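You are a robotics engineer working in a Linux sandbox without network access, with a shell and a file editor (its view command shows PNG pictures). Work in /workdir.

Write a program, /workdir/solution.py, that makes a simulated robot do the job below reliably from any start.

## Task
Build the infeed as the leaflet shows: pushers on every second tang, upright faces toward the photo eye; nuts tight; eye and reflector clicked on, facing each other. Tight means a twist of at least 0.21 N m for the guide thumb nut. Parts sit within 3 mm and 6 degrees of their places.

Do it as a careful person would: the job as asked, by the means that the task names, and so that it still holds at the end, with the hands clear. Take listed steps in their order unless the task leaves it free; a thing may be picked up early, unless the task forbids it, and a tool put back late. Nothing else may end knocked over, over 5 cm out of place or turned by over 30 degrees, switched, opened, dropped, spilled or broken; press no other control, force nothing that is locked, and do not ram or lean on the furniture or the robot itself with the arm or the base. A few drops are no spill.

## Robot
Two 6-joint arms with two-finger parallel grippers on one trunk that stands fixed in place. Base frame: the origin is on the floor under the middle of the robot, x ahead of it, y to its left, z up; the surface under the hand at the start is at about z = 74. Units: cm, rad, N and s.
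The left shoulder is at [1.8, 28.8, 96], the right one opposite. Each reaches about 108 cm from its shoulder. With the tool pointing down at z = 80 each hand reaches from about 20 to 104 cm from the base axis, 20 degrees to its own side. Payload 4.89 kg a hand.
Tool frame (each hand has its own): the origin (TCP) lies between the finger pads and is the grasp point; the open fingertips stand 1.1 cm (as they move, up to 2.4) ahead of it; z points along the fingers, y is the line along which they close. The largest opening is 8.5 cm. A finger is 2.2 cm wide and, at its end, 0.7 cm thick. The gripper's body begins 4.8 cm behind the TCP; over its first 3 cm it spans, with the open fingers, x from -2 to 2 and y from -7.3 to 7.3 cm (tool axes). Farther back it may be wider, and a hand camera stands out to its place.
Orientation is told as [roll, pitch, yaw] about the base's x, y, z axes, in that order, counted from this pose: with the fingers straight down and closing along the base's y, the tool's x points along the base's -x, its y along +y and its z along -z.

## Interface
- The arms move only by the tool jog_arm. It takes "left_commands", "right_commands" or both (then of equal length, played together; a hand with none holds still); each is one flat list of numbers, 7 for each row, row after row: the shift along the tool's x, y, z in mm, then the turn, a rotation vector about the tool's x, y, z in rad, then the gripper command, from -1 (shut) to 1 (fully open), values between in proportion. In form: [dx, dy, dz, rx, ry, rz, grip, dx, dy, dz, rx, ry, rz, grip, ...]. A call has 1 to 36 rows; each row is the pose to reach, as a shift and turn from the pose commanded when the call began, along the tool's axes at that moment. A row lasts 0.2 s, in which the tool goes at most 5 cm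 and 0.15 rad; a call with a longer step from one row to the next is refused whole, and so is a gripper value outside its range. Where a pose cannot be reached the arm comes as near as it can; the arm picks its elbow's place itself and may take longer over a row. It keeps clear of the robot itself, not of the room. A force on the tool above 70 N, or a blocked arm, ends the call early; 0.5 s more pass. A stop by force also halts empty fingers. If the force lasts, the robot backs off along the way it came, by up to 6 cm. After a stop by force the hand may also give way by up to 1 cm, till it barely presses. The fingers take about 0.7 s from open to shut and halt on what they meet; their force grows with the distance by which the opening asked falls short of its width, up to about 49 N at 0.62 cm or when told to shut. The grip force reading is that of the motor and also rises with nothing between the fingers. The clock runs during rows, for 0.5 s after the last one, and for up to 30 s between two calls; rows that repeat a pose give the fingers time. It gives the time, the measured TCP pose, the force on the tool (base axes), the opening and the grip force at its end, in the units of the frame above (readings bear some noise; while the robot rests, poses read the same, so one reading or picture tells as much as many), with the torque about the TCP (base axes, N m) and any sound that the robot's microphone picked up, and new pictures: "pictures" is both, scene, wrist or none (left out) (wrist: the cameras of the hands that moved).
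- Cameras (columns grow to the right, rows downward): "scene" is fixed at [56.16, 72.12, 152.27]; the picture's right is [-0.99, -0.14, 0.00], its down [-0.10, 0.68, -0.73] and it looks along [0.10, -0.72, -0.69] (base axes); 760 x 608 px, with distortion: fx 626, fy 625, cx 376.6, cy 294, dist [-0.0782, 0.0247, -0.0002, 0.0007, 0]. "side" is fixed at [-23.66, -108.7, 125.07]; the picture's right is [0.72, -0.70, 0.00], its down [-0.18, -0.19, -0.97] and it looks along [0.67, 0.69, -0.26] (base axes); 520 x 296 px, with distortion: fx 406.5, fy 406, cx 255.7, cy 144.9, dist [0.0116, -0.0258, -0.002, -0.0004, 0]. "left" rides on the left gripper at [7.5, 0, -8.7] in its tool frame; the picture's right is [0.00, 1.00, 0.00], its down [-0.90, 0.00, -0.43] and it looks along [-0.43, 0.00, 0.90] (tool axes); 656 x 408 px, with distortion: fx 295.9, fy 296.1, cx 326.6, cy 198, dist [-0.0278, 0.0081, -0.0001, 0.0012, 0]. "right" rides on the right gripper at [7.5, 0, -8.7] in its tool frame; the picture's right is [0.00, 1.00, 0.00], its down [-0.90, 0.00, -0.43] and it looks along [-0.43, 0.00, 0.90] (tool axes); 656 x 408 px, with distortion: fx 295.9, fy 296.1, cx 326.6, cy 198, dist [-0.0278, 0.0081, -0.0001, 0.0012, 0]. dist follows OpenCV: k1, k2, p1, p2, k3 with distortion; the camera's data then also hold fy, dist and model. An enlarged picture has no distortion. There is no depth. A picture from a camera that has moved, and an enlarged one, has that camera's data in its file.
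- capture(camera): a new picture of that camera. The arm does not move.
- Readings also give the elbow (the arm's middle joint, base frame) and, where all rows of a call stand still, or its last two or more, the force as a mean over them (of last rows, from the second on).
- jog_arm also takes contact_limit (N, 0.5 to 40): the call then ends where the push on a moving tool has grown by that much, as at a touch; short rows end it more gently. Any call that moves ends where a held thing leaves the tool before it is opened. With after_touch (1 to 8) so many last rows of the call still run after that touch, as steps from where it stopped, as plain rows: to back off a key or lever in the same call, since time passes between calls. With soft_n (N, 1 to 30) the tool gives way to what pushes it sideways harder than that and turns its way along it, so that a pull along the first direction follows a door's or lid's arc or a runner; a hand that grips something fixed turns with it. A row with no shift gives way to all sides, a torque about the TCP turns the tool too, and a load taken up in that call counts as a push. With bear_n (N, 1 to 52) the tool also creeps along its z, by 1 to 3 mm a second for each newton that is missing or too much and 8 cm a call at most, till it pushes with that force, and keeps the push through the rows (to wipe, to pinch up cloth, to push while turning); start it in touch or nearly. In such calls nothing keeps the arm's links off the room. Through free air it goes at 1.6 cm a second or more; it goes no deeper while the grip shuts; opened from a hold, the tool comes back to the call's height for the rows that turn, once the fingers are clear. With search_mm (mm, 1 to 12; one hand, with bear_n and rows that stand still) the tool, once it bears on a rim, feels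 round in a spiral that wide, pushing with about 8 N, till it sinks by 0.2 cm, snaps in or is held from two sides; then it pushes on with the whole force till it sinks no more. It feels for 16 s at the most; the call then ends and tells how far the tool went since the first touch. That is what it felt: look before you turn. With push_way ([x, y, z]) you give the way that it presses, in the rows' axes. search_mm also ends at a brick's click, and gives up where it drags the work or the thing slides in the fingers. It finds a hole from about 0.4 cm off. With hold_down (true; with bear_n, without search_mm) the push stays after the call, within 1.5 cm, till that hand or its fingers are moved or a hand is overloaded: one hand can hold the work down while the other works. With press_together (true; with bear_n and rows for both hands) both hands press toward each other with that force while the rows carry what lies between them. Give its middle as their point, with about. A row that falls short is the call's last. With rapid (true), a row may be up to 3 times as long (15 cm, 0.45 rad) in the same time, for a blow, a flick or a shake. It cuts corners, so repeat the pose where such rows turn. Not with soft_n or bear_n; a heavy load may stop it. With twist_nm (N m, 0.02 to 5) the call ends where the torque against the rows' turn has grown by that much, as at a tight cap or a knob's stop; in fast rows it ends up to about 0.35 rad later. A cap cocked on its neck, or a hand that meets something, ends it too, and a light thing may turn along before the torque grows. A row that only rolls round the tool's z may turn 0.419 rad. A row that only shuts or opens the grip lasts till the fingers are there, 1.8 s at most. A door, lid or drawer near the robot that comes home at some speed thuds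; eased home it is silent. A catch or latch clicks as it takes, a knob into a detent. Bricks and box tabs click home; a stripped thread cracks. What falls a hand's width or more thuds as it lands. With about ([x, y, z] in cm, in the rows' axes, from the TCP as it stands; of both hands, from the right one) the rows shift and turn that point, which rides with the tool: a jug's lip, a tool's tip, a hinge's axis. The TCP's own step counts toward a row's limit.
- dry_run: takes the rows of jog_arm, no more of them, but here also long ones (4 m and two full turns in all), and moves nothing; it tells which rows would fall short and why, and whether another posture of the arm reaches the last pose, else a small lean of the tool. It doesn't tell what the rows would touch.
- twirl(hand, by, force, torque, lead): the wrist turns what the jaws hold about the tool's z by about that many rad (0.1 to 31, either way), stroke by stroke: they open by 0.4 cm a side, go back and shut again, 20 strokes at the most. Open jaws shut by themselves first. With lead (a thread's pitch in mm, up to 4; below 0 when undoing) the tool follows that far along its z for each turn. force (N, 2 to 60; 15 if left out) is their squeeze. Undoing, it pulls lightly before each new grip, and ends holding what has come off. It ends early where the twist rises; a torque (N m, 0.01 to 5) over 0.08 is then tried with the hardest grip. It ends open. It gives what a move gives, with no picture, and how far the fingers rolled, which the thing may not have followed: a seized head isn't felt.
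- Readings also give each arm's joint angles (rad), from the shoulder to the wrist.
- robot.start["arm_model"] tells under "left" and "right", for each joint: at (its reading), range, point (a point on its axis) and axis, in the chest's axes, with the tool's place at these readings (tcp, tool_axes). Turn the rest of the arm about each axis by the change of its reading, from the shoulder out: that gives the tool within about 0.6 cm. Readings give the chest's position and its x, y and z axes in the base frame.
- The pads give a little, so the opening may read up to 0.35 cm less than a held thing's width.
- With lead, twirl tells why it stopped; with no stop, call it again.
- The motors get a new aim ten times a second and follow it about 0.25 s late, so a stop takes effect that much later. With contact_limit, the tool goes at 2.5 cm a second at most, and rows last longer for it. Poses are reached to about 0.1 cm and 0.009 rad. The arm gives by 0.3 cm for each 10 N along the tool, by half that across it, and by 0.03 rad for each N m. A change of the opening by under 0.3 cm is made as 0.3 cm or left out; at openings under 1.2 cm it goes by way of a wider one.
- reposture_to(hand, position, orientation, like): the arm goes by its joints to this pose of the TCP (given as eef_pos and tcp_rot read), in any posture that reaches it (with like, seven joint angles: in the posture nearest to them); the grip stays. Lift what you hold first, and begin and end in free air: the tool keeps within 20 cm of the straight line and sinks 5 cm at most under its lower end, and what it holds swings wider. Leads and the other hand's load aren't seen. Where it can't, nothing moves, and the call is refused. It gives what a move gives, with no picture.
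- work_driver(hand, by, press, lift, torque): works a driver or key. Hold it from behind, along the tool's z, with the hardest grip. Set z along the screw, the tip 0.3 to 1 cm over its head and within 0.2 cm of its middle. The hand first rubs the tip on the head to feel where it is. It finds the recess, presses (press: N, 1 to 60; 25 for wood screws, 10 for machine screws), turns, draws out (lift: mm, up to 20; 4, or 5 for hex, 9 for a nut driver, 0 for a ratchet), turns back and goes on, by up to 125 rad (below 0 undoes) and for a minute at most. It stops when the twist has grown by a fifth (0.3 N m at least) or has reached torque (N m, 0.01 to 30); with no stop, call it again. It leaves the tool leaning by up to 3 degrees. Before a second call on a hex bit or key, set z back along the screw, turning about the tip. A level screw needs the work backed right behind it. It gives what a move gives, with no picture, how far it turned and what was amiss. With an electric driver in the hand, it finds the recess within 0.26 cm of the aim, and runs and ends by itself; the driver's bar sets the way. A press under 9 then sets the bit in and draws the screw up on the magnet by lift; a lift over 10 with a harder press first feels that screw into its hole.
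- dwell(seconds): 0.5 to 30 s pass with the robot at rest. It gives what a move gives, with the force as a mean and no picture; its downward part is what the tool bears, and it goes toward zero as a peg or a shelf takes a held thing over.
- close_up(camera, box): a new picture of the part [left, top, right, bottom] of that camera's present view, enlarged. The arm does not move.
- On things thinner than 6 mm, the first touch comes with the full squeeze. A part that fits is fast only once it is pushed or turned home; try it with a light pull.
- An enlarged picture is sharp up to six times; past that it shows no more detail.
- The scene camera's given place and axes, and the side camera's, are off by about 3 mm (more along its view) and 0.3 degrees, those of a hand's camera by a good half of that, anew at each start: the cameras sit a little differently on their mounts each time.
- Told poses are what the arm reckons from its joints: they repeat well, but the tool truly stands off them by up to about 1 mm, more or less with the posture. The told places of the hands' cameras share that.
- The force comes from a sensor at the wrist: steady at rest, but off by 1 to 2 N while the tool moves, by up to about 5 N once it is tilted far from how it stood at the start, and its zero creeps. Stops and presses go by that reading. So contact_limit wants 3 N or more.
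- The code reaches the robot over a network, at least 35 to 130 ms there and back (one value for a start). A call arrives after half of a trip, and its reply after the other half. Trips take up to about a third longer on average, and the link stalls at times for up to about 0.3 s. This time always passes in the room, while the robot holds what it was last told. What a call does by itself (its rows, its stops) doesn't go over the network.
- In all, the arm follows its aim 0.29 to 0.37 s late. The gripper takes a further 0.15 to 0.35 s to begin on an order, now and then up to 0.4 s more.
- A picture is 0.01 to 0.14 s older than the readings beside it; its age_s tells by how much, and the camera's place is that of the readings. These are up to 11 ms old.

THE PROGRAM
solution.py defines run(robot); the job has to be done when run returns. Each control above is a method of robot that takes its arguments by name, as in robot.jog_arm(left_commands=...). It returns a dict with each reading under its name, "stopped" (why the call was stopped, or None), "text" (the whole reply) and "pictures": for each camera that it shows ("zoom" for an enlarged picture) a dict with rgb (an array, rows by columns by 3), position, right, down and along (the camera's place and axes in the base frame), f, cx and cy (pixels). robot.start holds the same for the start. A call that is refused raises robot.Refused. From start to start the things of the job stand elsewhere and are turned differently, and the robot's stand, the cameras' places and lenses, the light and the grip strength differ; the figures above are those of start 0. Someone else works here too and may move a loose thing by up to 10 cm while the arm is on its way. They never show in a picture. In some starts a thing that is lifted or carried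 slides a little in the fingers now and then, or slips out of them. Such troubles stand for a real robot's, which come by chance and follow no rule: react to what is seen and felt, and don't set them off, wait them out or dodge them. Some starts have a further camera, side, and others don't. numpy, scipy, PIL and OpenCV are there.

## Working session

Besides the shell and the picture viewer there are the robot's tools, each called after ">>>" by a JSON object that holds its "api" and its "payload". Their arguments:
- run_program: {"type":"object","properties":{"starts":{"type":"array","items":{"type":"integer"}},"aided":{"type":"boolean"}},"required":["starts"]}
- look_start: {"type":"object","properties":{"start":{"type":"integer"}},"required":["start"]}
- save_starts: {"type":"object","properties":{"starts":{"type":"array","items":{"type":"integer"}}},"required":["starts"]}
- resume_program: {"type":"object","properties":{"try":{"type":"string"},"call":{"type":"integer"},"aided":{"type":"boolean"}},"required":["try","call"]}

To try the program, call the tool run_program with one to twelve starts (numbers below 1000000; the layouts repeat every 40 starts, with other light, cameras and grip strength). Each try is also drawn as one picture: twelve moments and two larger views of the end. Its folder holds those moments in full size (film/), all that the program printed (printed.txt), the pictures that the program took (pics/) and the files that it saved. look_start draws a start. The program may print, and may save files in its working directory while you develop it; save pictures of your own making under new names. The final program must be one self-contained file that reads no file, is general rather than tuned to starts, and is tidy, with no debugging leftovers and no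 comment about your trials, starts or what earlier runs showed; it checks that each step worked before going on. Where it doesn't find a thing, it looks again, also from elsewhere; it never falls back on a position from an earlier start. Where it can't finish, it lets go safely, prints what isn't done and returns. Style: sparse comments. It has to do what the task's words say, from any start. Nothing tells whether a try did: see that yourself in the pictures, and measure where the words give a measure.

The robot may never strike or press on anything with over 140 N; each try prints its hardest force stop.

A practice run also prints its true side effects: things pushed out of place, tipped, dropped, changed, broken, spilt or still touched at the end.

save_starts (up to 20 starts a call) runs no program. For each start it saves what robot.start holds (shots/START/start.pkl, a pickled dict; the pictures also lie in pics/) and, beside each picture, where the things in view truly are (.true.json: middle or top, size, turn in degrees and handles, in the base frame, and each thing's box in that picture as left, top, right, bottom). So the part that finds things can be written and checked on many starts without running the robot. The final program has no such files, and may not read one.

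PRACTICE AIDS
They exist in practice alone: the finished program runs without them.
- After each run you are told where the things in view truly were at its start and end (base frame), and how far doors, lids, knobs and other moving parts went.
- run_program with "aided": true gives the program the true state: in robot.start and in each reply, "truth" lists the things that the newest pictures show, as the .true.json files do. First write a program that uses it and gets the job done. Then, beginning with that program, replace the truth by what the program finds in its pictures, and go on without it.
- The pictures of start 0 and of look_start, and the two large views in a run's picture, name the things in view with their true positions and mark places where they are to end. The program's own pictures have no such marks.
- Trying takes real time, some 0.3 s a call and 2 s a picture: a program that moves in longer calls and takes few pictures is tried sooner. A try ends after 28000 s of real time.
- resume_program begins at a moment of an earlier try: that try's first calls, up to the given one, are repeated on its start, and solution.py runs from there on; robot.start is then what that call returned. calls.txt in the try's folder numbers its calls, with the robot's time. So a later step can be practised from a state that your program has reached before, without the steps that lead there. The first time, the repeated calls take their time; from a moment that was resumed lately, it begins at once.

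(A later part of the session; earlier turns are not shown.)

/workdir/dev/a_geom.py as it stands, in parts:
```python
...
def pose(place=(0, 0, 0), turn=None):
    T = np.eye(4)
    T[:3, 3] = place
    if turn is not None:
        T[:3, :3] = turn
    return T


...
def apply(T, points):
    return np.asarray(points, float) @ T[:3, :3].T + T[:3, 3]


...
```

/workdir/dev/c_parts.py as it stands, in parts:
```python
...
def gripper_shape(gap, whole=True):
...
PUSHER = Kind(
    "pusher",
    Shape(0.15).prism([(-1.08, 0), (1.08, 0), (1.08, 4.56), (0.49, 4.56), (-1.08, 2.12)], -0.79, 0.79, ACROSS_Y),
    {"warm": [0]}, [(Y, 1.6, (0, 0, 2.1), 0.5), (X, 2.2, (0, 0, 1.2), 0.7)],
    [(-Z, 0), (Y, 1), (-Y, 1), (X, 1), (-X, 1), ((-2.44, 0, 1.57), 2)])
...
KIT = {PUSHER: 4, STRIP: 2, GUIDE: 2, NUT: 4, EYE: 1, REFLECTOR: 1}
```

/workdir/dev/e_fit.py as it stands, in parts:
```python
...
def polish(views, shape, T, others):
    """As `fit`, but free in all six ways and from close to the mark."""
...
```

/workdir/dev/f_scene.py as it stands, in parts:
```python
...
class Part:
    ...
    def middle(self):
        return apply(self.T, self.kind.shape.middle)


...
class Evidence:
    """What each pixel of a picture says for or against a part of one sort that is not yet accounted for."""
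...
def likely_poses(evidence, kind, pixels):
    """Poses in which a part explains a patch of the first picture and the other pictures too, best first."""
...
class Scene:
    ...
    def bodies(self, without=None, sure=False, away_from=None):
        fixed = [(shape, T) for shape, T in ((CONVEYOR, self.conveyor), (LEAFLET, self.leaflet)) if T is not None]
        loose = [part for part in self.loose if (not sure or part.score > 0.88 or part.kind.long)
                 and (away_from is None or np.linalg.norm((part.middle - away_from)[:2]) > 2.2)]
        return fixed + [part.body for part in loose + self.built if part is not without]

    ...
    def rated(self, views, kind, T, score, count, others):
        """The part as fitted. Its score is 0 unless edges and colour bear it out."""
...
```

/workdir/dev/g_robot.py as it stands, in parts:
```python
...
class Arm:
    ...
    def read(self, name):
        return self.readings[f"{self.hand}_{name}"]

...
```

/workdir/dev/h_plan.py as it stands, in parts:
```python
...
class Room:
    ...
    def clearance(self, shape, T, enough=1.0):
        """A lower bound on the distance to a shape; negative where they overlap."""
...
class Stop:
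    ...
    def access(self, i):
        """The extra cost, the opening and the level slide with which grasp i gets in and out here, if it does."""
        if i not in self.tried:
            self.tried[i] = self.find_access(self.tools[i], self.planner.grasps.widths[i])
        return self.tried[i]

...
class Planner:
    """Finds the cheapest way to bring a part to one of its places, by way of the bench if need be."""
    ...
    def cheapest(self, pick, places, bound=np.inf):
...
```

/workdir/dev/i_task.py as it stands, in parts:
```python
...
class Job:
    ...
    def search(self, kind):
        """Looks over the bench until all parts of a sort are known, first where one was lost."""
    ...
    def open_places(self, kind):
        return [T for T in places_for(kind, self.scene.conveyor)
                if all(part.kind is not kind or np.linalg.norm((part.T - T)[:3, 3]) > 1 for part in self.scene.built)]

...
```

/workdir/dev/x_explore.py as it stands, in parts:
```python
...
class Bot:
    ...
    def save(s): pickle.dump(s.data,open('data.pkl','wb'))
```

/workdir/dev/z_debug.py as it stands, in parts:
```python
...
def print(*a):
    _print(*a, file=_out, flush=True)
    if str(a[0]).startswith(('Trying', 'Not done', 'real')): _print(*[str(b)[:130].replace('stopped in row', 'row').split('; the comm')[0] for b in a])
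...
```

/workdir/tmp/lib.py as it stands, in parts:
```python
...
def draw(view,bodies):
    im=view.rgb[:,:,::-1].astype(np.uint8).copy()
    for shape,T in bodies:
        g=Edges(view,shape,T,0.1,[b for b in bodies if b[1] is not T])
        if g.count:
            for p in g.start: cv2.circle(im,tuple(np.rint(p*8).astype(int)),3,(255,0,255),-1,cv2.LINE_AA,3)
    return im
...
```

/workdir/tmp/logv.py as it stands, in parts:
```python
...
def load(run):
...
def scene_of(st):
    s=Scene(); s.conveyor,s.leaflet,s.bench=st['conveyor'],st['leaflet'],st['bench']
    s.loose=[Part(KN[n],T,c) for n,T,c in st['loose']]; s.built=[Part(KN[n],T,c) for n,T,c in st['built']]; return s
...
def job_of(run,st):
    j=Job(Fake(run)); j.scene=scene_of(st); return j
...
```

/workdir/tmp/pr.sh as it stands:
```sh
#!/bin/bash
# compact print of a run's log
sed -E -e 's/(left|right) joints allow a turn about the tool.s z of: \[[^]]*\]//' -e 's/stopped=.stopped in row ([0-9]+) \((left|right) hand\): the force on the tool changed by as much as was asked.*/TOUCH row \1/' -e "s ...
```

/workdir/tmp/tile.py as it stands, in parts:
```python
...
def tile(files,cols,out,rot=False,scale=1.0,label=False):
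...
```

```bash
cd /workdir && cat > tmp/ev.sh <<'E'
#!/bin/bash
# events of a run, one line each
/workdir/tmp/pr.sh $1 | grep -E "MOVE|Trying|Not done|LOCATE|NOPLAN|SEARCH" | sed -E 's/; the commanded pose.*//; s/ slide \[0. 0. 0.\]//; s/ t[0-9]+ MOVE/ MOVE/; s/ +/ /g; s/ -> \[[^]]*\]//; s/ open[0-9.]+//; s/Trying again: /  ! /; s/\[ /[/g' | cut -c1-150
E
chmod +x tmp/ev.sh; tmp/ev.sh 014_start40 | grep -v SEARCH | awk '!/refused/ || c++<3' | head -64
```

```text
#33 MOVE pusher left [61.19 -15.35 76.28] s1.07 final w1.6 lean 0,0 cost 0.0
  ! INJECTED pusher
 #55 LOCATE pusher v[21, 22, 23, 24] 4s [71.01 2.22 80.85] down [0. -0. -1.] s1.07
#55 MOVE pusher left [58.42 -9.01 76.28] s0.95 final w1.6 lean 0,0 cost 0.0
#74 MOVE pusher left [57.12 7.71 76.28] s1.12 final w1.6 lean 0,0 cost 0.0
  ! INJECTED pusher
 #97 LOCATE pusher v[36, 37, 38, 39] 4s [76.62 -13.59 79.31] down [0.01 1. -0.01] s1.08
#97 MOVE pusher right [62.7 -3.65 76.28] s1.11 final w1.6 lean 0,0 cost 0.0
#116 MOVE pusher left [71. 2.17 80.85] s1.08 final w1.6 lean 0,0 cost 0.0
  ! INJECTED pusher
 #140 LOCATE pusher v[51, 52, 53, 54] 4s [74.03 0.46 80.54] down [0. -0.01 -1. ] s1.02
#140 MOVE pusher right [74.03 0.46 80.54] s1.02 final w1.6 lean 0,0 slide [1.2 0. 0. ] cost 0.4
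  ! the pusher did not come up freely
 #161 LOCATE pusher v[58, 59, 60, 61] 4s [74.04 0.52 80.53] down [-0. -0.01 -1. ] s1.03
#161 MOVE pusher left [74.04 0.52 80.53] s1.03 final w1.6 lean 0,0 slide [1.2 0. 0. ] cost 0.4
  ! the pusher did not come up freely
 #183 LOCATE pusher v[65, 66, 67, 68] 4s [74. 0.44 80.57] down [0. -0.01 -1. ] s1.03
#183 MOVE pusher right [74. 0.44 80.57] s1.03 final w1.6 lean 0,0 slide [1.2 0. 0. ] cost 0.4
  ! the pusher did not come up freely
 #204 LOCATE pusher v[72, 73, 74, 75] 4s [74.05 0.52 80.51] down [0. -0.01 -1. ] s1.04
#204 MOVE pusher left [74.05 0.52 80.51] s1.04 final w1.6 lean 0,0 slide [1.2 0. 0. ] cost 0.4
  ! the pusher did not come up freely
 #226 LOCATE pusher v[79, 80, 81, 82] 4s [74.01 0.44 80.54] down [0. -0.01 -1. ] s1.04
#226 MOVE pusher right [74.01 0.44 80.54] s1.04 final w1.6 lean 0,0 slide [1.2 0. 0. ] cost 0.4
  ! the pusher did not come up freely
 #247 LOCATE pusher v[86, 87, 88, 89] 4s [74.02 0.52 80.52] down [0. -0.01 -1. ] s1.08
#247 MOVE pusher left [74.02 0.52 80.52] s1.08 final w1.6 lean 0,0 slide [1.2 0. 0. ] cost 0.4
  ! the pusher did not come up freely
 #269 LOCATE pusher v[93, 94, 95, 96] 4s [74.02 0.49 80.56] down [0. -0.01 -1. ] s1.03
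#269 MOVE pusher right [74.02 0.49 80.56] s1.03 final w1.6 lean 0,0 slide [1.2 0. 0. ] cost 0.4
  ! the pusher did not come up freely
 #290 LOCATE pusher v[100, 101, 102, 103] 4s [74.02 0.51 80.51] down [0. -0.01 -1. ] s1.04
#290 MOVE pusher left [74.02 0.51 80.51] s1.04 final w1.6 lean 1,0 slide [1.2 0. 0. ] cost 0.4
  ! the pusher did not come up freely
 #312 LOCATE pusher v[107, 108, 109, 110] 4s [74.05 0.44 80.58] down [0. -0.01 -1. ] s1.02
#312 MOVE pusher left [74.05 0.44 80.58] s1.02 final w1.6 lean 0,0 slide [1.2 0. 0. ] cost 0.4
  ! the pusher did not come up freely
 #332 LOCATE pusher v[114, 115, 116, 117] 4s [74.01 0.45 80.57] down [-0. -0.01 -1. ] s0.99
#332 MOVE pusher left [74.01 0.45 80.57] s0.99 final w1.6 lean 0,0 slide [1.2 0. 0. ] cost 0.4
  ! the pusher did not come up freely
 #354 LOCATE pusher v[121, 122, 123, 124] 5s [74. 0.47 80.54] down [0. -0.01 -1. ] s1.05
#354 MOVE pusher right [74. 0.47 80.54] s1.05 final w1.6 lean 0,0 slide [1.2 0. 0. ] cost 0.4
  ! the pusher did not come up freely
 #376 LOCATE pusher v[128, 129, 130, 131] 4s [74.02 0.53 80.51] down [0. -0.01 -1. ] s1.05
#376 MOVE pusher left [74.02 0.53 80.51] s1.05 final w1.6 lean 0,0 slide [1.2 0. 0. ] cost 0.4
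  ! the pusher did not come up freely
 #398 LOCATE pusher v[135, 136, 137, 138] 4s [74.01 0.48 80.56] down [0. -0.01 -1. ] s1.04
#398 MOVE pusher left [74.01 0.48 80.56] s1.04 final w1.6 lean 0,0 slide [1.2 0. 0. ] cost 0.4
  ! the pusher did not come up freely
 #420 LOCATE pusher v[142, 143, 144, 145] 4s [74. 0.42 80.56] down [0.01 0.02 -1. ] s0.90
#420 MOVE pusher left [74. 0.42 80.56] s0.90 final w1.6 lean 1,0 slide [1.2 0. 0. ] cost 0.5
  ! the pusher did not come up freely
 #442 LOCATE pusher v[149, 150, 151, 152] 4s [74.03 0.44 80.55] down [0. -0.01 -1. ] s1.02
#442 MOVE pusher left [74.03 0.44 80.55] s1.02 final w1.6 lean 0,0 slide [1.2 0. 0. ] cost 0.4
  ! the pusher did not come up freely
 #462 LOCATE pusher v[156, 157, 158, 159] 4s [74.03 0.44 80.56] down [0. -0.01 -1. ] s1.02
#462 MOVE pusher right [74.03 0.44 80.56] s1.02 final w1.6 lean 1,0 slide [1.2 0. 0. ] cost 0.4
  ! the pusher did not come up freely
 #484 LOCATE pusher v[163, 164, 165, 166] 4s
#525 NOPLAN pusher 1s [76.6 -13.67 79.31] down [0.01 1. -0.01]
 #534 LOCATE pusher v[181, 182, 183, 184] 4s [76.61 -13.6 79.31] down [0.01 1. -0.01] s1.10
 #548 LOCATE pusher v[187, 188, 189, 190] 4s [74.02 0.52 80.52] down [0. -0.01 -1. ] s0.99
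#548 MOVE pusher left [74.02 0.52 80.52] s0.99 final w1.6 lean 0,0 slide [1.2 0. 0. ] cost 0.4
  ! the pusher did not come up freely
```

```bash
cd /workdir && cat > tmp/ev.py <<'E'
import re,sys,collections
cnt=collections.Counter(); lim=int(sys.argv[2]) if len(sys.argv)>2 else 1; out=[]
for l in open(f'/workdir/runs/{sys.argv[1]}/log.txt'):
    l=l.strip()
    if not re.search('MOVE|Trying|Not done|LOCATE|NOPLAN',l): continue
    l=re.sub(r'; the commanded.*| slide \[0. 0. 0.\]| t\d+(?= MOVE)| -> \[[^]]*\]| open[\d.]+| \d+s| s[\d.]+(?= (final|stag))| w[\d.]+','',l); l=re.sub(r'-?\d+\.\d+',lambda m:'%.1f'%float(m[0]) if l[m.start()-1]!='s' else m[0],l)
    l=re.sub(r'v\[(\d+)[^]]*\]',r'v\1',l); l=re.sub(r' +',' ',l).replace('[ ','[').replace('Trying again:','!').replace('-0.0','0').replace('0.0','0')
    m=re.search(r'(MOVE|LOCATE|NOPLAN) ([a-z ]+?) (left|right|v\d+)? ?(\[(\S+) (\S+))?',l+' ')
    key=(m[1],m[2],m[5] and round(float(m[5])/1.5),m[6] and round(float(m[6])/1.5)) if m else (l,len([o for o in out if 'MOVE' in o]))
    cnt[key]+=1
    if cnt[key]<=lim: out.append(l)
print('\n'.join(out))
E
python tmp/ev.py 014_start40 | tail -n +12 | cut -c1-130 | head -70
```

```text
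#140 MOVE pusher right [74.0 0.5 80.5] s1.02 final lean 0,0 slide [1.2 0. 0. ] cost 0.4
! the pusher did not come up freely
#484 LOCATE pusher v163
#525 NOPLAN pusher [76.6 -13.7 79.3] down [0 1. 0]
Not done a pusher could not be brought to its place
#761 MOVE wear strip right [70.3 20 74.6] s1.10 final lean 0,0 cost 0
! INJECTED wear strip
#784 LOCATE wear strip v263 [58.6 4.2 74.6 ] down [-0. -0. -1.] s1.03
#790 LOCATE thumb nut v263 [65.4 -1.8 75.2 ] down [1.0 0. -0.3] s0.86
! the fingers met something on the way to the wear strip
! the wear strip is not seen on its place
! the wear strip did not come up freely
Not done a wear strip could not be brought to its place
#1132 MOVE side guide right [65.3 -31.4 75.0] s0.80 final lean 0,0 cost 0
! INJECTED side guide
#1160 LOCATE side guide v376
! the side guide does not go onto its place
#1456 NOPLAN side guide
Not done a side guide was not found
#1647 MOVE thumb nut right [54.0 -22.0 75.6 ] s1.16 final lean 0,0 cost 0
! INJECTED thumb nut
#1874 NOPLAN thumb nut [73.7 -4.0 80.7] down [1.0 -0. -0.2]
! jog_arm was refused: commands must be a list of 7 to 252 entries
Not done a thumb nut was not found
#2084 MOVE photo eye right [73.0 -52.1 75.2] s1.08 staging lean 45,45 cost 8.9
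! jog_arm was refused: row 1 steps farther than a row can; nothing moved
! INJECTED photo eye
#2112 LOCATE photo eye v752 [59.5 -20.8 75.2] down [-0. 1. -0.] s1.02
! the photo eye did not come up freely
Not done a photo eye could not be brought to its place
#2185 MOVE reflector right [77.6 -41.3 75.1] s1.06 staging lean 37,52 cost 7.7
! jog_arm was refused: commands must be a list of 7 to 252 entries
! jog_arm was refused: row 1 steps farther than a row can; nothing moved
Not done a reflector could not be brought to its place
```

```bash
cd /workdir && grep -n -m2 -B7 "refused" runs/014_start40/log.txt | sed -E 's/ +/ /g' | cut -c1-330; tail -3 runs/014_start40/calls.txt | cut -c1-300
```

```text
761- #2050 grip 4.4 -> gap 4.43 0.0 F [-0.8 -2.1 1.2]
762-#2051 NOPLAN thumb nut 6s [89.71 -9.31 75.6 ] down [0. 0. 1.] [73.6 -3.92 80.77] down [ 0.97 -0. -0.24]
763- #2051 SEARCH thumb nut from view 735
764- #2060 LOCATE thumb nut v[735, 736, 737, 738] 3s
765- #2068 LOCATE thumb nut v[739, 740, 741, 742] 4s [73.6 -3.93 80.75] down [ 0.97 0. -0.24] s0.85
766- #2074 LOCATE thumb nut v[739, 743, 744, 745] 5s
767- #2082 jog_arm {} tcp [44.31 27.66 88.98] F [-3. 0. -1.8] gap 8.53 stopped=None left hand out of reach, approached as far as the arm can: row 1 (row 1: the arm would meet the robot's body; short by 4.4 cm and 0.0 rad)
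768:Trying again: jog_arm was refused: commands must be a list of 7 to 252 entries
769-#2082 NOPLAN thumb nut 1s [73.6 -4.01 80.75] down [ 0.97 0. -0.24]
770- #2082 SEARCH thumb nut from view 748
771- #2083 jog_arm {} tcp [44.31 27.66 88.98] F [-3. 0.3 -1.5] gap 8.53 stopped=None left hand out of reach, approached as far as the arm can: row 1 (row 1: the arm would meet the robot's body; short by 4.4 cm and 0.0 rad)
772:Trying again: jog_arm was refused: commands must be a list of 7 to 252 entries
2235 4812.4 s jog_arm
2236 4813.6 s jog_arm
2237 4814.6 s jog_arm
```

```bash
cd /workdir && ls runs/014_start40/film | head -20; grep -n "out of reach" runs/01[24]_*/log.txt | sed -E 's/ +/ /g; s/F \[[^]]*\]//; s/stopped=None//; s/out of reach, approached as far as the arm can//' | awk -F: '{k=$1; if(c[k]++<4) print}' | cut -c1-230
```

```text
00_0s.png
01_89s.png
02_243s.png
03_482s.png
04_847s.png
05_1166s.png
06_1779s.png
07_2434s.png
08_3001s.png
09_3509s.png
10_4331s.png
11_4815s.png
runs/014_start40/log.txt:752: #2033 jog_arm {} tcp [44.28 27.67 88.96]  gap 4.43  left hand : row 6 (row 6: the arm would meet the robot's body; short by 3.5 cm and 0.0 rad)
runs/014_start40/log.txt:767: #2082 jog_arm {} tcp [44.31 27.66 88.98]  gap 8.53  left hand : row 1 (row 1: the arm would meet the robot's body; short by 4.4 cm and 0.0 rad)
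runs/014_start40/log.txt:771: #2083 jog_arm {} tcp [44.31 27.66 88.98]  gap 8.53  left hand : row 1 (row 1: the arm would meet the robot's body; short by 4.4 cm and 0.0 rad)
runs/014_start40/log.txt:775: #2084 jog_arm {} tcp [44.31 27.66 88.98]  gap 8.53  left hand : row 1 (row 1: the arm would meet the robot's body; short by 4.4 cm and 0.0 rad)
runs/014_start53/log.txt:472: #1468 jog_arm {} tcp [ 72.91 -15.44 89.37]  gap 2.4  right hand : row 4 (row 4: joint 6 at its end (1 is at the shoulder); short by 0.1 cm and 0.07 rad)
```

```bash
cd /workdir && sed -n 738,760p runs/014_start40/log.txt | sed -E 's/ +/ /g' | grep -v "fit " | cut -c1-220; sed -n 468,473p runs/014_start53/log.txt | sed -E 's/ +/ /g' | cut -c1-220; python -c "
from PIL import Image
a=Image.open('runs/014_start40/film/11_4815s.png'); print(a.size); a.thumbnail((900,900)); a.save('tmp/a.png')"
```

```text
 #2005 LOCATE thumb nut v[719, 720, 721, 722] 4s [73.6 -3.92 80.77] down [ 0.97 -0. -0.24] s0.86
#2005 t3373 MOVE thumb nut right [65.43 -1.79 75.2 ] s0.87 -> [62.7 21.5 75.39] staging w2.8 open3.8 lean 16,0 slide [0. 0. 0.] cost 8.9
 #2012 grip 0.0 -> gap 2.75 45.0 F [-1.1 -3.4 1.9]
 #2016 jog_arm {'contact_limit': 4} tcp [64.44 20.53 77.51] F [-0.5 -1.8 1.9] gap 2.75 stopped="stopped in row 9 (right hand): the force on the tool changed by as much as was asked; the commanded pose now lies on the row
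 #2017 grip 4.4 -> gap 4.43 0.0 F [-0.9 -1.9 1.5]
#2018 t3406 MOVE thumb nut left [64.09 20.7 75.39] s0.97 -> [61.09 20.71 74. ] staging w2.8 open4.4 lean 37,53 slide [0. 0. 0.] cost 6.1
 #2026 grip 0.0 -> gap 2.79 44.6 F [ 0.8 -0.4 1.9]
 #2030 jog_arm {'contact_limit': 4} tcp [59.68 20.66 77.75] F [-3.6 -0.5 -1.6] gap 2.79 stopped="stopped in row 8 (left hand): the force on the tool changed by as much as was asked; the commanded pose now lies on the row
 #2031 grip 4.4 -> gap 4.43 0.1 F [-3.9 -0.3 -2. ]
#2032 t3436 MOVE thumb nut right [61.09 20.71 75.6 ] s0.90 -> [77.55 5.17 79.96] final w2.8 open4.4 lean 0,0 slide [0. 0. 0.] cost 0.0
 #2033 jog_arm {} tcp [44.28 27.67 88.96] F [-2.7 -0.3 -1.4] gap 4.43 stopped=None left hand out of reach, approached as far as the arm can: row 6 (row 6: the arm would meet the robot's body; short by 3.5 cm and 0.0 rad)
 #2040 grip 0.0 -> gap 2.79 44.7 F [-0.7 -2.3 1.6]
 #2048 jog_arm {'contact_limit': 8} tcp [77.53 5.13 85.28] F [-0.2 -1.8 2.6] gap 2.79 stopped="stopped in row 6 (right hand): the force on the tool changed by as much as was asked; the commanded pose now lies on the row'
 #2049 twirl {'hand': 'right', 'by': 4, 'force': 20, 'torque': 0.35, 'lead': 1.25} tcp [77.49 5.13 85.23] F [-0.6 -2.2 1.3] gap 4.12 stopped=None fingers rolled: 3.997 | strokes: 2
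#1454 t2437 MOVE photo eye right [ 53.26 -37.67 75.8 ] s0.92 -> [77.98 -9.53 79.66] final w2.4 open4.0 lean 0,0 slide [0. 0. 0.] cost 0.0
 fit inspect photo eye v[533, 534] d[ 0.01 -0.02 0. ] r[ 0. -0. -0.4] s0.68 n280
 fit take photo eye v[535] d[-0. 0. -0.] r[-0. 0. 0.7] s0.74 n144
 #1462 grip 0.0 -> gap 2.4 48.2 F [-0.1 0.2 0.5]
 #1468 jog_arm {} tcp [ 72.91 -15.44 89.37] F [ 0. 0.6 -0.6] gap 2.4 stopped=None right hand out of reach, approached as far as the arm can: row 4 (row 4: joint 6 at its end (1 is at the shoulder); short by 0.1 cm and 0.
 #1469 jog_arm {} tcp [ 72.91 -15.43 89.38] F [-0.3 0.8 -0.1] gap 2.97 stopped=None heard: thud
(640, 400)
```

View /workdir/tmp/a.png

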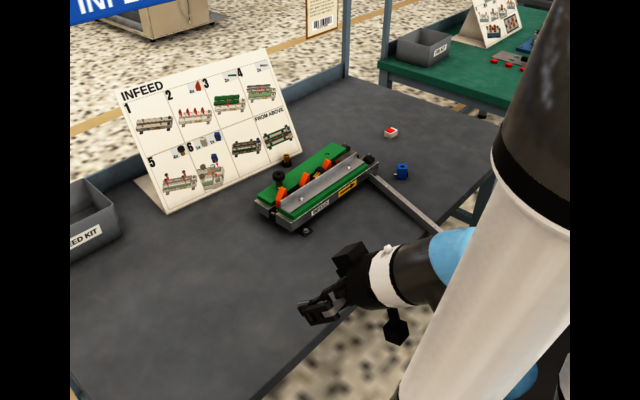

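```bash
cd /workdir && cat > tmp/ev.py <<'E'
import re,sys
lim=int(sys.argv[2]) if len(sys.argv)>2 else 5; out=[]; left=0; last=None
for l in open(f'/workdir/runs/{sys.argv[1]}/log.txt'):
    l=l.strip()
    if not re.search('MOVE|Trying|Not done|LOCATE|NOPLAN',l): continue
    l=re.sub(r'; the commanded.*| slide \[0. 0. 0.\]| t\d+(?= MOVE)| -> \[[^]]*\]| open[\d.]+| \d+s| s[\d.]+(?= ->)| w[\d.]+| cost.*','',l); l=re.sub(r'-?\d+\.\d*',lambda m:'%g'%round(float(m[0]),1) if l[m.start()-1]!='s' else m[0],l)
    l=re.sub(r'v\[(\d+)[^]]*\]',r'v\1',l); l=re.sub(r' +',' ',l).replace('[ ','[').replace(' ]',']').replace('Trying again: ','!').replace('-0 ','0 ').replace('-0]','0]')
    l=re.sub(r'(wear|side|thumb|photo) |the | left| right| lean.*?(?= slide|$)','',l).replace('LOCATE','L').replace('MOVE','M')
    if 'INJECTED' in l or ('!' in l and left<=0 and l!=last): left=lim; out.append('\n')
    if '!' in l: last=l
    if 'Not done' in l: out.append('\n   '+l); continue
    if left>0: out.append(l if len(out)<2 or out[-1]=='\n' else '; '+(re.sub(r'^#\d+ ','',l) if 'NOPLAN' not in l else l)); left-=1
print(''.join(out))
E
for s in 42 53; do python tmp/ev.py 014_start$s 4 | cut -c1-290 | head -24; done
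```

```text
!left arm was stopped on its way: stopped in row 4 (left hand): held thing tool; L pusher v21 [79.5 1.8 80.8] down [0 0 -1] s1.07; M pusher [68 4.3 76.3] final; M pusher [66.9 13.4 76.3] final
!INJECTED pusher; L pusher v36; M pusher [61.4 8.6 76.3] final; M pusher [79.5 1.8 80.8] final
!INJECTED pusher; L pusher v65 [66.2 7.3 74.8] down [0 -1 0] s1.08; L pusher v65 [80.9 4.7 80.8] down [0 0 -1] s0.98; M pusher [80.9 4.7 80.8] final
   Not done a pusher could not be brought to its place
!INJECTED strip; L strip v94 [96.5 15.1 75.3] down [0.1 0 -1] s0.94; M strip [96.5 15.1 75.3] final; M strip [83.7 25.6 74.6] staging
!INJECTED strip; L strip v108 [96.3 11.4 74.6] down [0 0 -1] s1.01; #304 NOPLAN strip [96.3 11.4 74.6] down [0 0 -1]; L strip v112 [96.4 11.4 74.6] down [0 0 -1] s1.00
   Not done a strip could not be brought to its place
!INJECTED guide; L guide v126; L guide v126; L guide v134
!guide does not go onto its place; L guide v172; L guide v172; L guide v183
!INJECTED guide; L pusher v230 [60.7 7.4 74.8] down [0 -1 0] s1.08; L guide v230; L guide v237
!INJECTED nut; L nut v268; L nut v272; L nut v277
!INJECTED nut; L nut v305; L nut v310; M nut [74.8 -5.4 75.6] final slide [-0.4 -0.4 0]
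   Not done a nut was not found
!INJECTED eye; L nut v408; L nut v408; L eye v408 [67 -15.4 75.2] down [0 -1 0] s1.00
!INJECTED eye; L eye v424 [88.2 -9.6 81.6] down [0 0 -1] s1.00; M eye [88.2 -9.6 81.6] staging slide [2 0 0]; !eye did not come up freely
   Not done a eye could not be brought to its place
!INJECTED reflector; L reflector v613 [71 -20.3 75.8] down [0 0 -1] s1.09; M reflector [71 -20.3 75.8] final
!INJECTED reflector; L reflector v620; L reflector v620; L nut v628
   Not done a reflector was not found

!INJECTED pusher; L pusher v21 [69.5 1.4 79.6] down [1 0 0] s1.00; M pusher [78.8 -25.4 76.3] final; M pusher [62.9 21.5 76.3] final
!INJECTED pusher; L pusher v36 [74.1 -9.5 78.9] down [-0.8 0 0.5] s0.94; M pusher [58.9 7.8 76.3] final; M pusher [69.5 1.4 79.6] staging
!INJECTED pusher; L pusher v54 [70.2 3.5 80.8] down [0 0 -1] s1.02; M pusher [70.2 3.5 80.8] final; M pusher [74.1 -9.6 78.9] staging slide [0 -3 0]
!INJECTED pusher; L pusher v75 [69.7 11.8 80.8] down [0 0 -1] s1.04; M pusher [69.7 11.8 80.8] final; M strip [76.6 44.2 74.6] final
!INJECTED strip; L strip v89 [85.2 10.1 75] down [0 0.2 -1] s1.03; M strip [62.4 28.7 74.6] final; #287 NOPLAN strip [85.2 10.1 75] down [0 0.2 -1]
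   Not done a strip could not be brought to its place
!INJECTED guide; L guide v113 [62.8 8.9 75.6] down [0 1 0] s0.85; L nut v113 [58.4 12.4 75.2] down [1 0 -0.3] s0.94; L nut v113 [51.6 11.3 75.6] down [0 0 1] s1.01
!guide is not seen on its place; #410 NOPLAN guide [62.8 9 75.6] down [0 1 0]; L guide v144; L guide v148 [62.8 9.1 75.5] down [0 1 0] s0.97
   Not done a guide was not found
!nut is not between fingers; L guide v216; M nut [72.7 -17.8 75.6] final
!INJECTED nut; L guide v223; L nut v223 [70.4 -19.9 75.2] down [1 0 -0.3] s0.84; M nut [57.3 5.8 75.6] final
!INJECTED nut; L nut v244; L nut v248 [58.4 12.4 75.2] down [1 0 -0.3] s0.90; L nut v252
!INJECTED nut; L guide v276; L nut v276 [74.5 -8.8 79.5] down [0.9 0 -0.5] s0.85; M nut [74.5 -8.8 79.5] staging
!fingers met something on way to nut; L guide v285; L nut v285; L guide v294
!nut is not between fingers; L guide v324; L nut v324; L nut v324
!fingers met something on way to nut; L nut v346 [74.5 -8.8 79.5] down [0.9 0 -0.5] s0.83; M nut [74.5 -8.8 79.5] staging; !fingers met something on way to nut
   Not done a nut could not be brought to its place
!INJECTED eye; L eye v529 [53.3 -37.7 75.8] down [0 0 -1] s0.92; M eye [53.3 -37.7 75.8] final
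!INJECTED eye; L eye v536 [72.9 -15.2 75.8] down [0 0 -1] s1.00; M eye [72.9 -15.2 75.8] final; M reflector [63.9 -15.6 75.1] staging
!INJECTED reflector; L reflector v551 [60.5 -22.4 75.1] down [-1 0 0] s1.08; M reflector [60.5 -22.4 75.1] staging; M reflector [61 -23.3 75.8] final
!INJECTED reflector; L reflector v561 [63.2 -19.1 75.1] down [-1 0 0] s0.99; M reflector [63.2 -19.1 75.1] staging; M reflector [61 -20.3 75.8] final
```

```bash
cd /workdir && python tmp/logv.py 014_start42 4 0.6 38 110 128 232 270 307 622 623; tmp/ev.sh 014_start42 | grep -v SEARCH | sed -n '12,34p' | cut -c1-125
```

```text
 #186 LOCATE pusher v[65, 69, 70, 71] 4s [80.92 4.72 80.78] down [0.01 -0. -1. ] s0.98
#186 MOVE pusher right [80.92 4.72 80.78] s0.98 final w1.6 lean 0,0 cost 0.0
#205 NOPLAN pusher 100s [66.16 7.34 74.79] down [-0. -1. -0.]
 #214 LOCATE pusher v[80, 81, 82, 83] 4s [66.16 7.41 74.79] down [0. -1. -0.] s1.13
#214 NOPLAN pusher 101s [66.16 7.41 74.79] down [0. -1. -0.]
 #222 LOCATE pusher v[84, 85, 86, 87] 4s [66.16 7.42 74.79] down [-0. -1. -0.] s1.10
#222 NOPLAN pusher 98s [66.16 7.42 74.79] down [-0. -1. -0.]
 #230 LOCATE pusher v[88, 89, 90, 91] 4s [66.15 7.41 74.79] down [0. -1. -0.] s1.12
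#230 NOPLAN pusher 99s [66.15 7.41 74.79] down [0. -1. -0.]
Not done a pusher could not be brought to its place
#230 MOVE wear strip left [77.13 41.06 74.59] s1.05 final w4.8 lean 0,0 cost 0.0
  ! INJECTED wear strip
 #251 LOCATE wear strip v[94, 95, 96, 97] 8s [96.45 15.1 75.26] down [0.06 -0.02 -1. ] s0.94
#251 MOVE wear strip left [96.45 15.1 75.26] s0.94 final w4.8 lean 20,24 cost 5.4
#270 MOVE wear strip left [83.69 25.64 74.59] s1.02 staging w4.8 lean 0,0 cost 7.4
#282 MOVE wear strip left [74.03 30.68 74.59] s1.07 final w4.8 lean 0,0 cost 0.0
  ! INJECTED wear strip
 #304 LOCATE wear strip v[108, 109, 110, 111] 8s [96.33 11.4 74.6 ] down [0. -0. -1.] s1.01
#304 NOPLAN wear strip 0s [96.33 11.4 74.6 ] down [0. -0. -1.]
 #312 LOCATE wear strip v[112, 113, 114, 115] 9s [96.36 11.36 74.6 ] down [0. -0. -1.] s1.00
#312 NOPLAN wear strip 0s [96.36 11.36 74.6 ] down [0. -0. -1.]
 #320 LOCATE wear strip v[116, 117, 118, 119] 8s [96.35 11.37 74.6 ] down [-0. -0. -1.] s0.99
#320 NOPLAN wear strip 0s [96.35 11.37 74.6 ] down [-0. -0. -1.]
```

View /workdir/tmp/a.png

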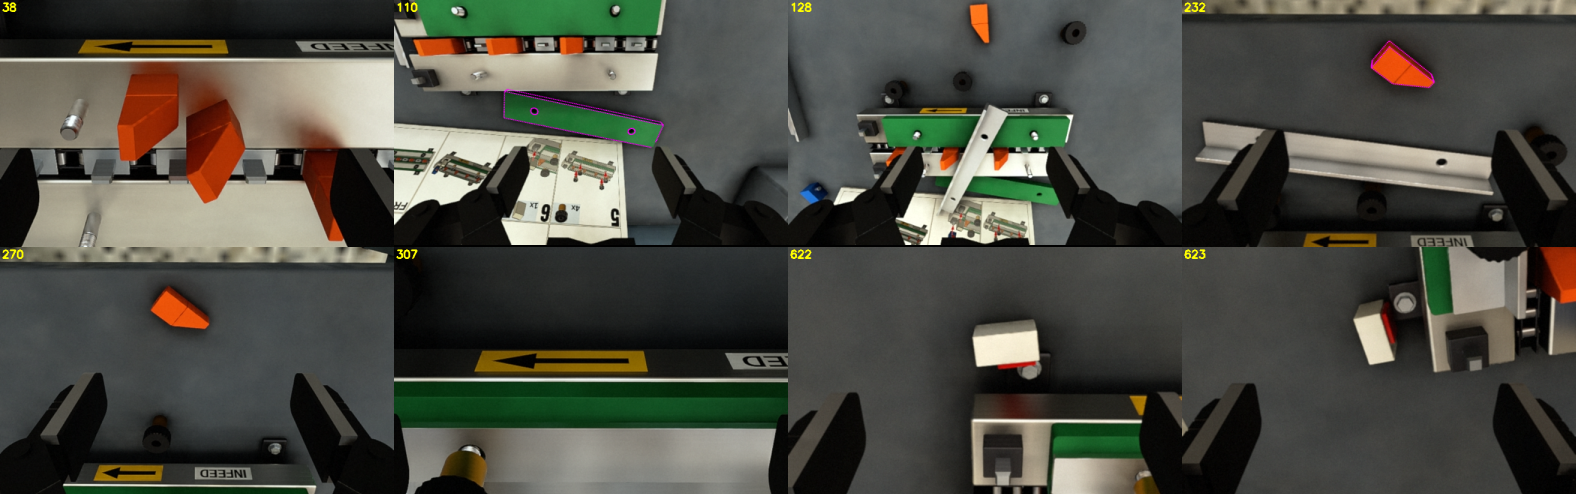

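```bash
cd /workdir && cat > tmp/t3.py <<'E'
import sys; A=sys.argv[1:]; __name__='m'
exec(open('/workdir/tmp/logv.py').read())
run='014_start'+A[0]; vs,L=load(run); st=L['states'][int(A[1])]; j=job_of(run,st); sc=j.scene
kind=[k for k in KIT if A[2] in k.name][0]
print([(p.kind.name[-5:],p.middle.round(1),round(p.score,2)) for p in sc.loose if np.linalg.norm(p.middle-sc.conveyor[:3,3])<22], len(sc.built))
for part in [p for p in sc.loose if p.kind is kind]:
    P=Planner(sc,j.arms,part,j.open_places(kind)); print(part.middle,'slides',P.pick.slides,'open',[T[:3,3] for T in j.open_places(kind)])
    print('pickable',P.cheapest(P.pick,[P.pick]) is not None,'usable',np.isfinite(P.pick.costs).any(0).sum(),'goals',[P.cheapest(g,[g]) is not None for g in P.goals][:4])
E
python tmp/t3.py 42 205 pusher; grep -m1 NOPLAN runs/014_start42/log.txt; python - <<'E'
import sys; __name__='m'
exec(open('/workdir/tmp/logv.py').read())
vs,L=load('014_start42'); print(sorted(L['states'])[:22])
E
```

```text
[('strip', array([83.7, 25.7, 74.6]), np.float64(1.06)), ('b nut', array([67.2, 19.8, 75.6]), np.float64(1.08)), ('b nut', array([74.8, -5.4, 75.6]), np.float64(0.99)), ('b nut', array([73.6,  4.8, 75.6]), np.float64(1.06))] 3
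#205 NOPLAN pusher 100s [66.16  7.34 74.79] down [-0. -1. -0.]
[33, 46, 54, 74, 88, 137, 157, 172, 186, 205, 214, 222, 230, 243, 251, 270, 282, 295, 304, 312, 320, 328]
```

```bash
cd /workdir && cat >> tmp/t3.py <<'E'
E
sed -i 's/st=L\[.states.\]\[int(A\[1\])\]/st=L["states"][int(A[1])] if len(A)<4 else L["states"][min(k for k in L["states"] if k>int(A[1]))]/' tmp/t3.py; cat > tmp/t4.py <<'E'
import sys; __name__='m'
exec(open('/workdir/tmp/logv.py').read())
run='014_start42'; vs,L=load(run); j=job_of(run,L['states'][205]); sc=j.scene
loc=[l for l in L['locates'] if l[0][0]==80][0]; part=Part(PUSHER,loc[4][0],1.1); sc.loose.append(part)
print([(p.kind.name,p.middle.round(1)) for p in sc.built],[T[:3,3] for T in j.open_places(PUSHER)])
P=Planner(sc,j.arms,part,j.open_places(PUSHER))
print('pickable',P.cheapest(P.pick,[P.pick]) is not None,'goals',[P.cheapest(g,[g]) is not None for g in P.goals])
G=P.grasps; 
for w in (1.6,2.2):
    ii=np.flatnonzero((G.widths==w)&np.isfinite(P.pick.costs).any(0)); print(w,len(ii),sum(P.pick.access(i) is not None for i in ii))
    if w==2.2:
        for i in ii[:400:40]:
            t=P.pick.tools[i]; print(t[:3,3],t[:3,2],P.bench.clearance(gripper_shape(2.2),t).__round__(2),round(P.things.clearance(gripper_shape(2.2),t),2))
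E
python tmp/t4.py
```

```text
[('pusher', array([84. , 10.5, 80.5])), ('pusher', array([84. ,  2.9, 80.5])), ('pusher', array([84. , -4.8, 80.5]))] [array([84.03, 18.1 , 78.18])]
pickable True goals [True]
1.6 0 0
2.2 420 173
[66.41  7.42 75.83] [-0.79 -0.05 -0.62] -0.51 -0.95
[64.4   7.29 76.69] [ 0.79  0.05 -0.61] 0.36 1.0
[63.68  7.24 76.61] [ 0.61  0.04 -0.79] 0.04 1.0
[63.13  7.2  75.97] [ 0.5   0.03 -0.87] -0.66 1.0
[65.44  7.36 76.78] [ 0.38  0.03 -0.92] 0.14 1.0
[64.78  7.31 77.07] [ 0.13  0.01 -0.99] 0.55 1.0
[63.98  7.26 76.79] [ 0. -0. -1.] 0.39 1.0
[66.39  7.42 76.33] [-0.13 -0.01 -0.99] -0.19 1.0
[65.95  7.39 76.91] [-0.38 -0.03 -0.92] 0.28 1.0
[65.12  7.33 77.07] [-0.5  -0.03 -0.87] 0.44 1.0
```

```bash
cd /workdir && cat > tmp/t5.py <<'E'
import sys; A=sys.argv[1:]; __name__='m'
exec(open('/workdir/tmp/logv.py').read())
ims=[]; cache={}
for a in A:
    s,v,k=a.split(':'); run='014_start'+s
    if run not in cache: cache={run:load(run)}
    vs,L=cache[run]
    ids,name,pixels,st,new=[l for l in L['locates'] if l[0][1]==int(v) and k in l[1]][0]
    sc=scene_of(st); kind=KN[name]; views=[vs[i] for i in ids]; others=sc.bodies(sure=True)
    ev=[Evidence(sc,v,kind) for v in views]; poses=likely_poses(ev,kind,pixels); res=[]
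    for T in poses[:16]:
        U,score,count=polish(views,kind.shape,T,others); r=sc.rated(views,kind,U,score,count,others); res.append((r.score,score,count,U,T))
    print(a,len(poses),[(round(r[0],2),round(r[1],2),r[2],apply(r[3],kind.shape.middle).round(1),(-r[3][2,:3]).round(1)) for r in sorted(res,key=lambda r:-r[1])[:2]])
    b=max(res,key=lambda r:r[1]) if res else None
    for i in (1,2):
        ims.append(draw(views[i],[(kind.shape,b[3])] if b else []))
    vv=np.max(list(ev[2].votes.values()),0); ims.append(cv2.cvtColor(np.uint8(127+127*vv),cv2.COLOR_GRAY2BGR))
tile(ims,3,'/workdir/tmp/a.png',scale=0.62)
E
python tmp/t5.py 42:37:pusher 42:127:guide 42:234:guide 42:621:refl 40:377:guide 2>&1 | cut -c1-260; grep "LOCATE side guide v\[2[23]" runs/014_start42/log.txt
```

```text
42:37:pusher 34 [(np.float64(0.81), np.float64(0.51), 525, array([81.4,  4.3, 80.7]), array([-0.5,  0. , -0.8])), (np.float64(0.73), np.float64(0.43), 461, array([81.1,  4.8, 79.9]), array([0.5, 0. , 0.9]))]
42:127:guide 28 [(np.float64(0.75), np.float64(0.46), 1751, array([88.2,  4.6, 80.3]), array([ 0.1,  0.8, -0.5])), (np.float64(0.74), np.float64(0.45), 1640, array([88.3,  4.8, 80.2]), array([-0.2, -0.2, -1. ]))]
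42:234:guide 20 [(0.0, np.float64(0.38), 1578, array([69. ,  3. , 76.2]), array([ 0. , -0.5, -0.9])), (0.0, np.float64(0.37), 1573, array([69. ,  3.1, 76.2]), array([ 0. , -0.5, -0.9]))]
42:621:refl 13 [(np.float64(0.83), np.float64(0.59), 681, array([74.9, -9.4, 75.4]), array([-0.1,  1. ,  0.1])), (0.0, np.float64(0.45), 611, array([74.7, -9.2, 75.5]), array([ 0. , -1. ,  0.2]))]
Traceback (most recent call last):
  File "/workdir/tmp/t5.py", line 8, in <module>
    ids,name,pixels,st,new=[l for l in L['locates'] if l[0][1]==int(v) and k in l[1]][0]
                           ~~~~~~~~~~~~~~~~~~~~~~~~~~~~~~~~~~~~~~~~~~~~~~~~~~~~~~~~~~^^^
IndexError: list index out of range
   #651 LOCATE side guide v[230, 234, 235, 236] 6s
   #660 LOCATE side guide v[237, 238, 239, 240] 7s
```

View /workdir/tmp/a.png

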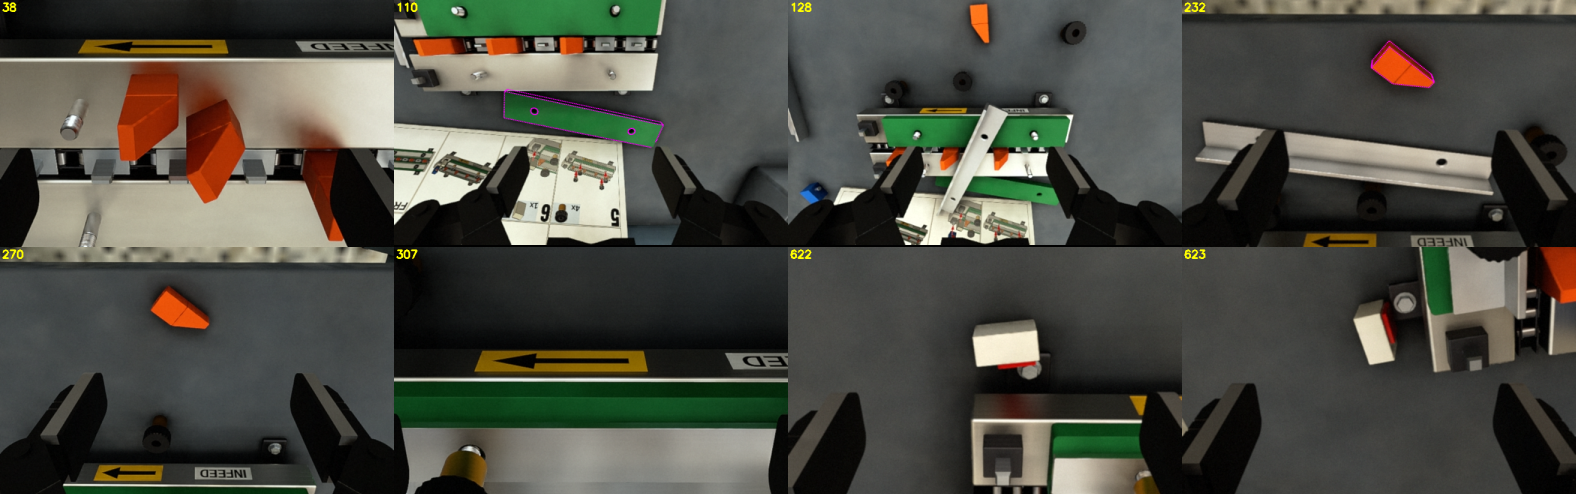

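```bash
cd /workdir && python tmp/t5.py 42:37:pusher 42:127:guide 42:234:guide 42:621:refl >/dev/null 2>&1; ls -la tmp/a.png
```

```text
-rw-r--r-- 1 agent agent 1246999 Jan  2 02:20 tmp/a.png
```

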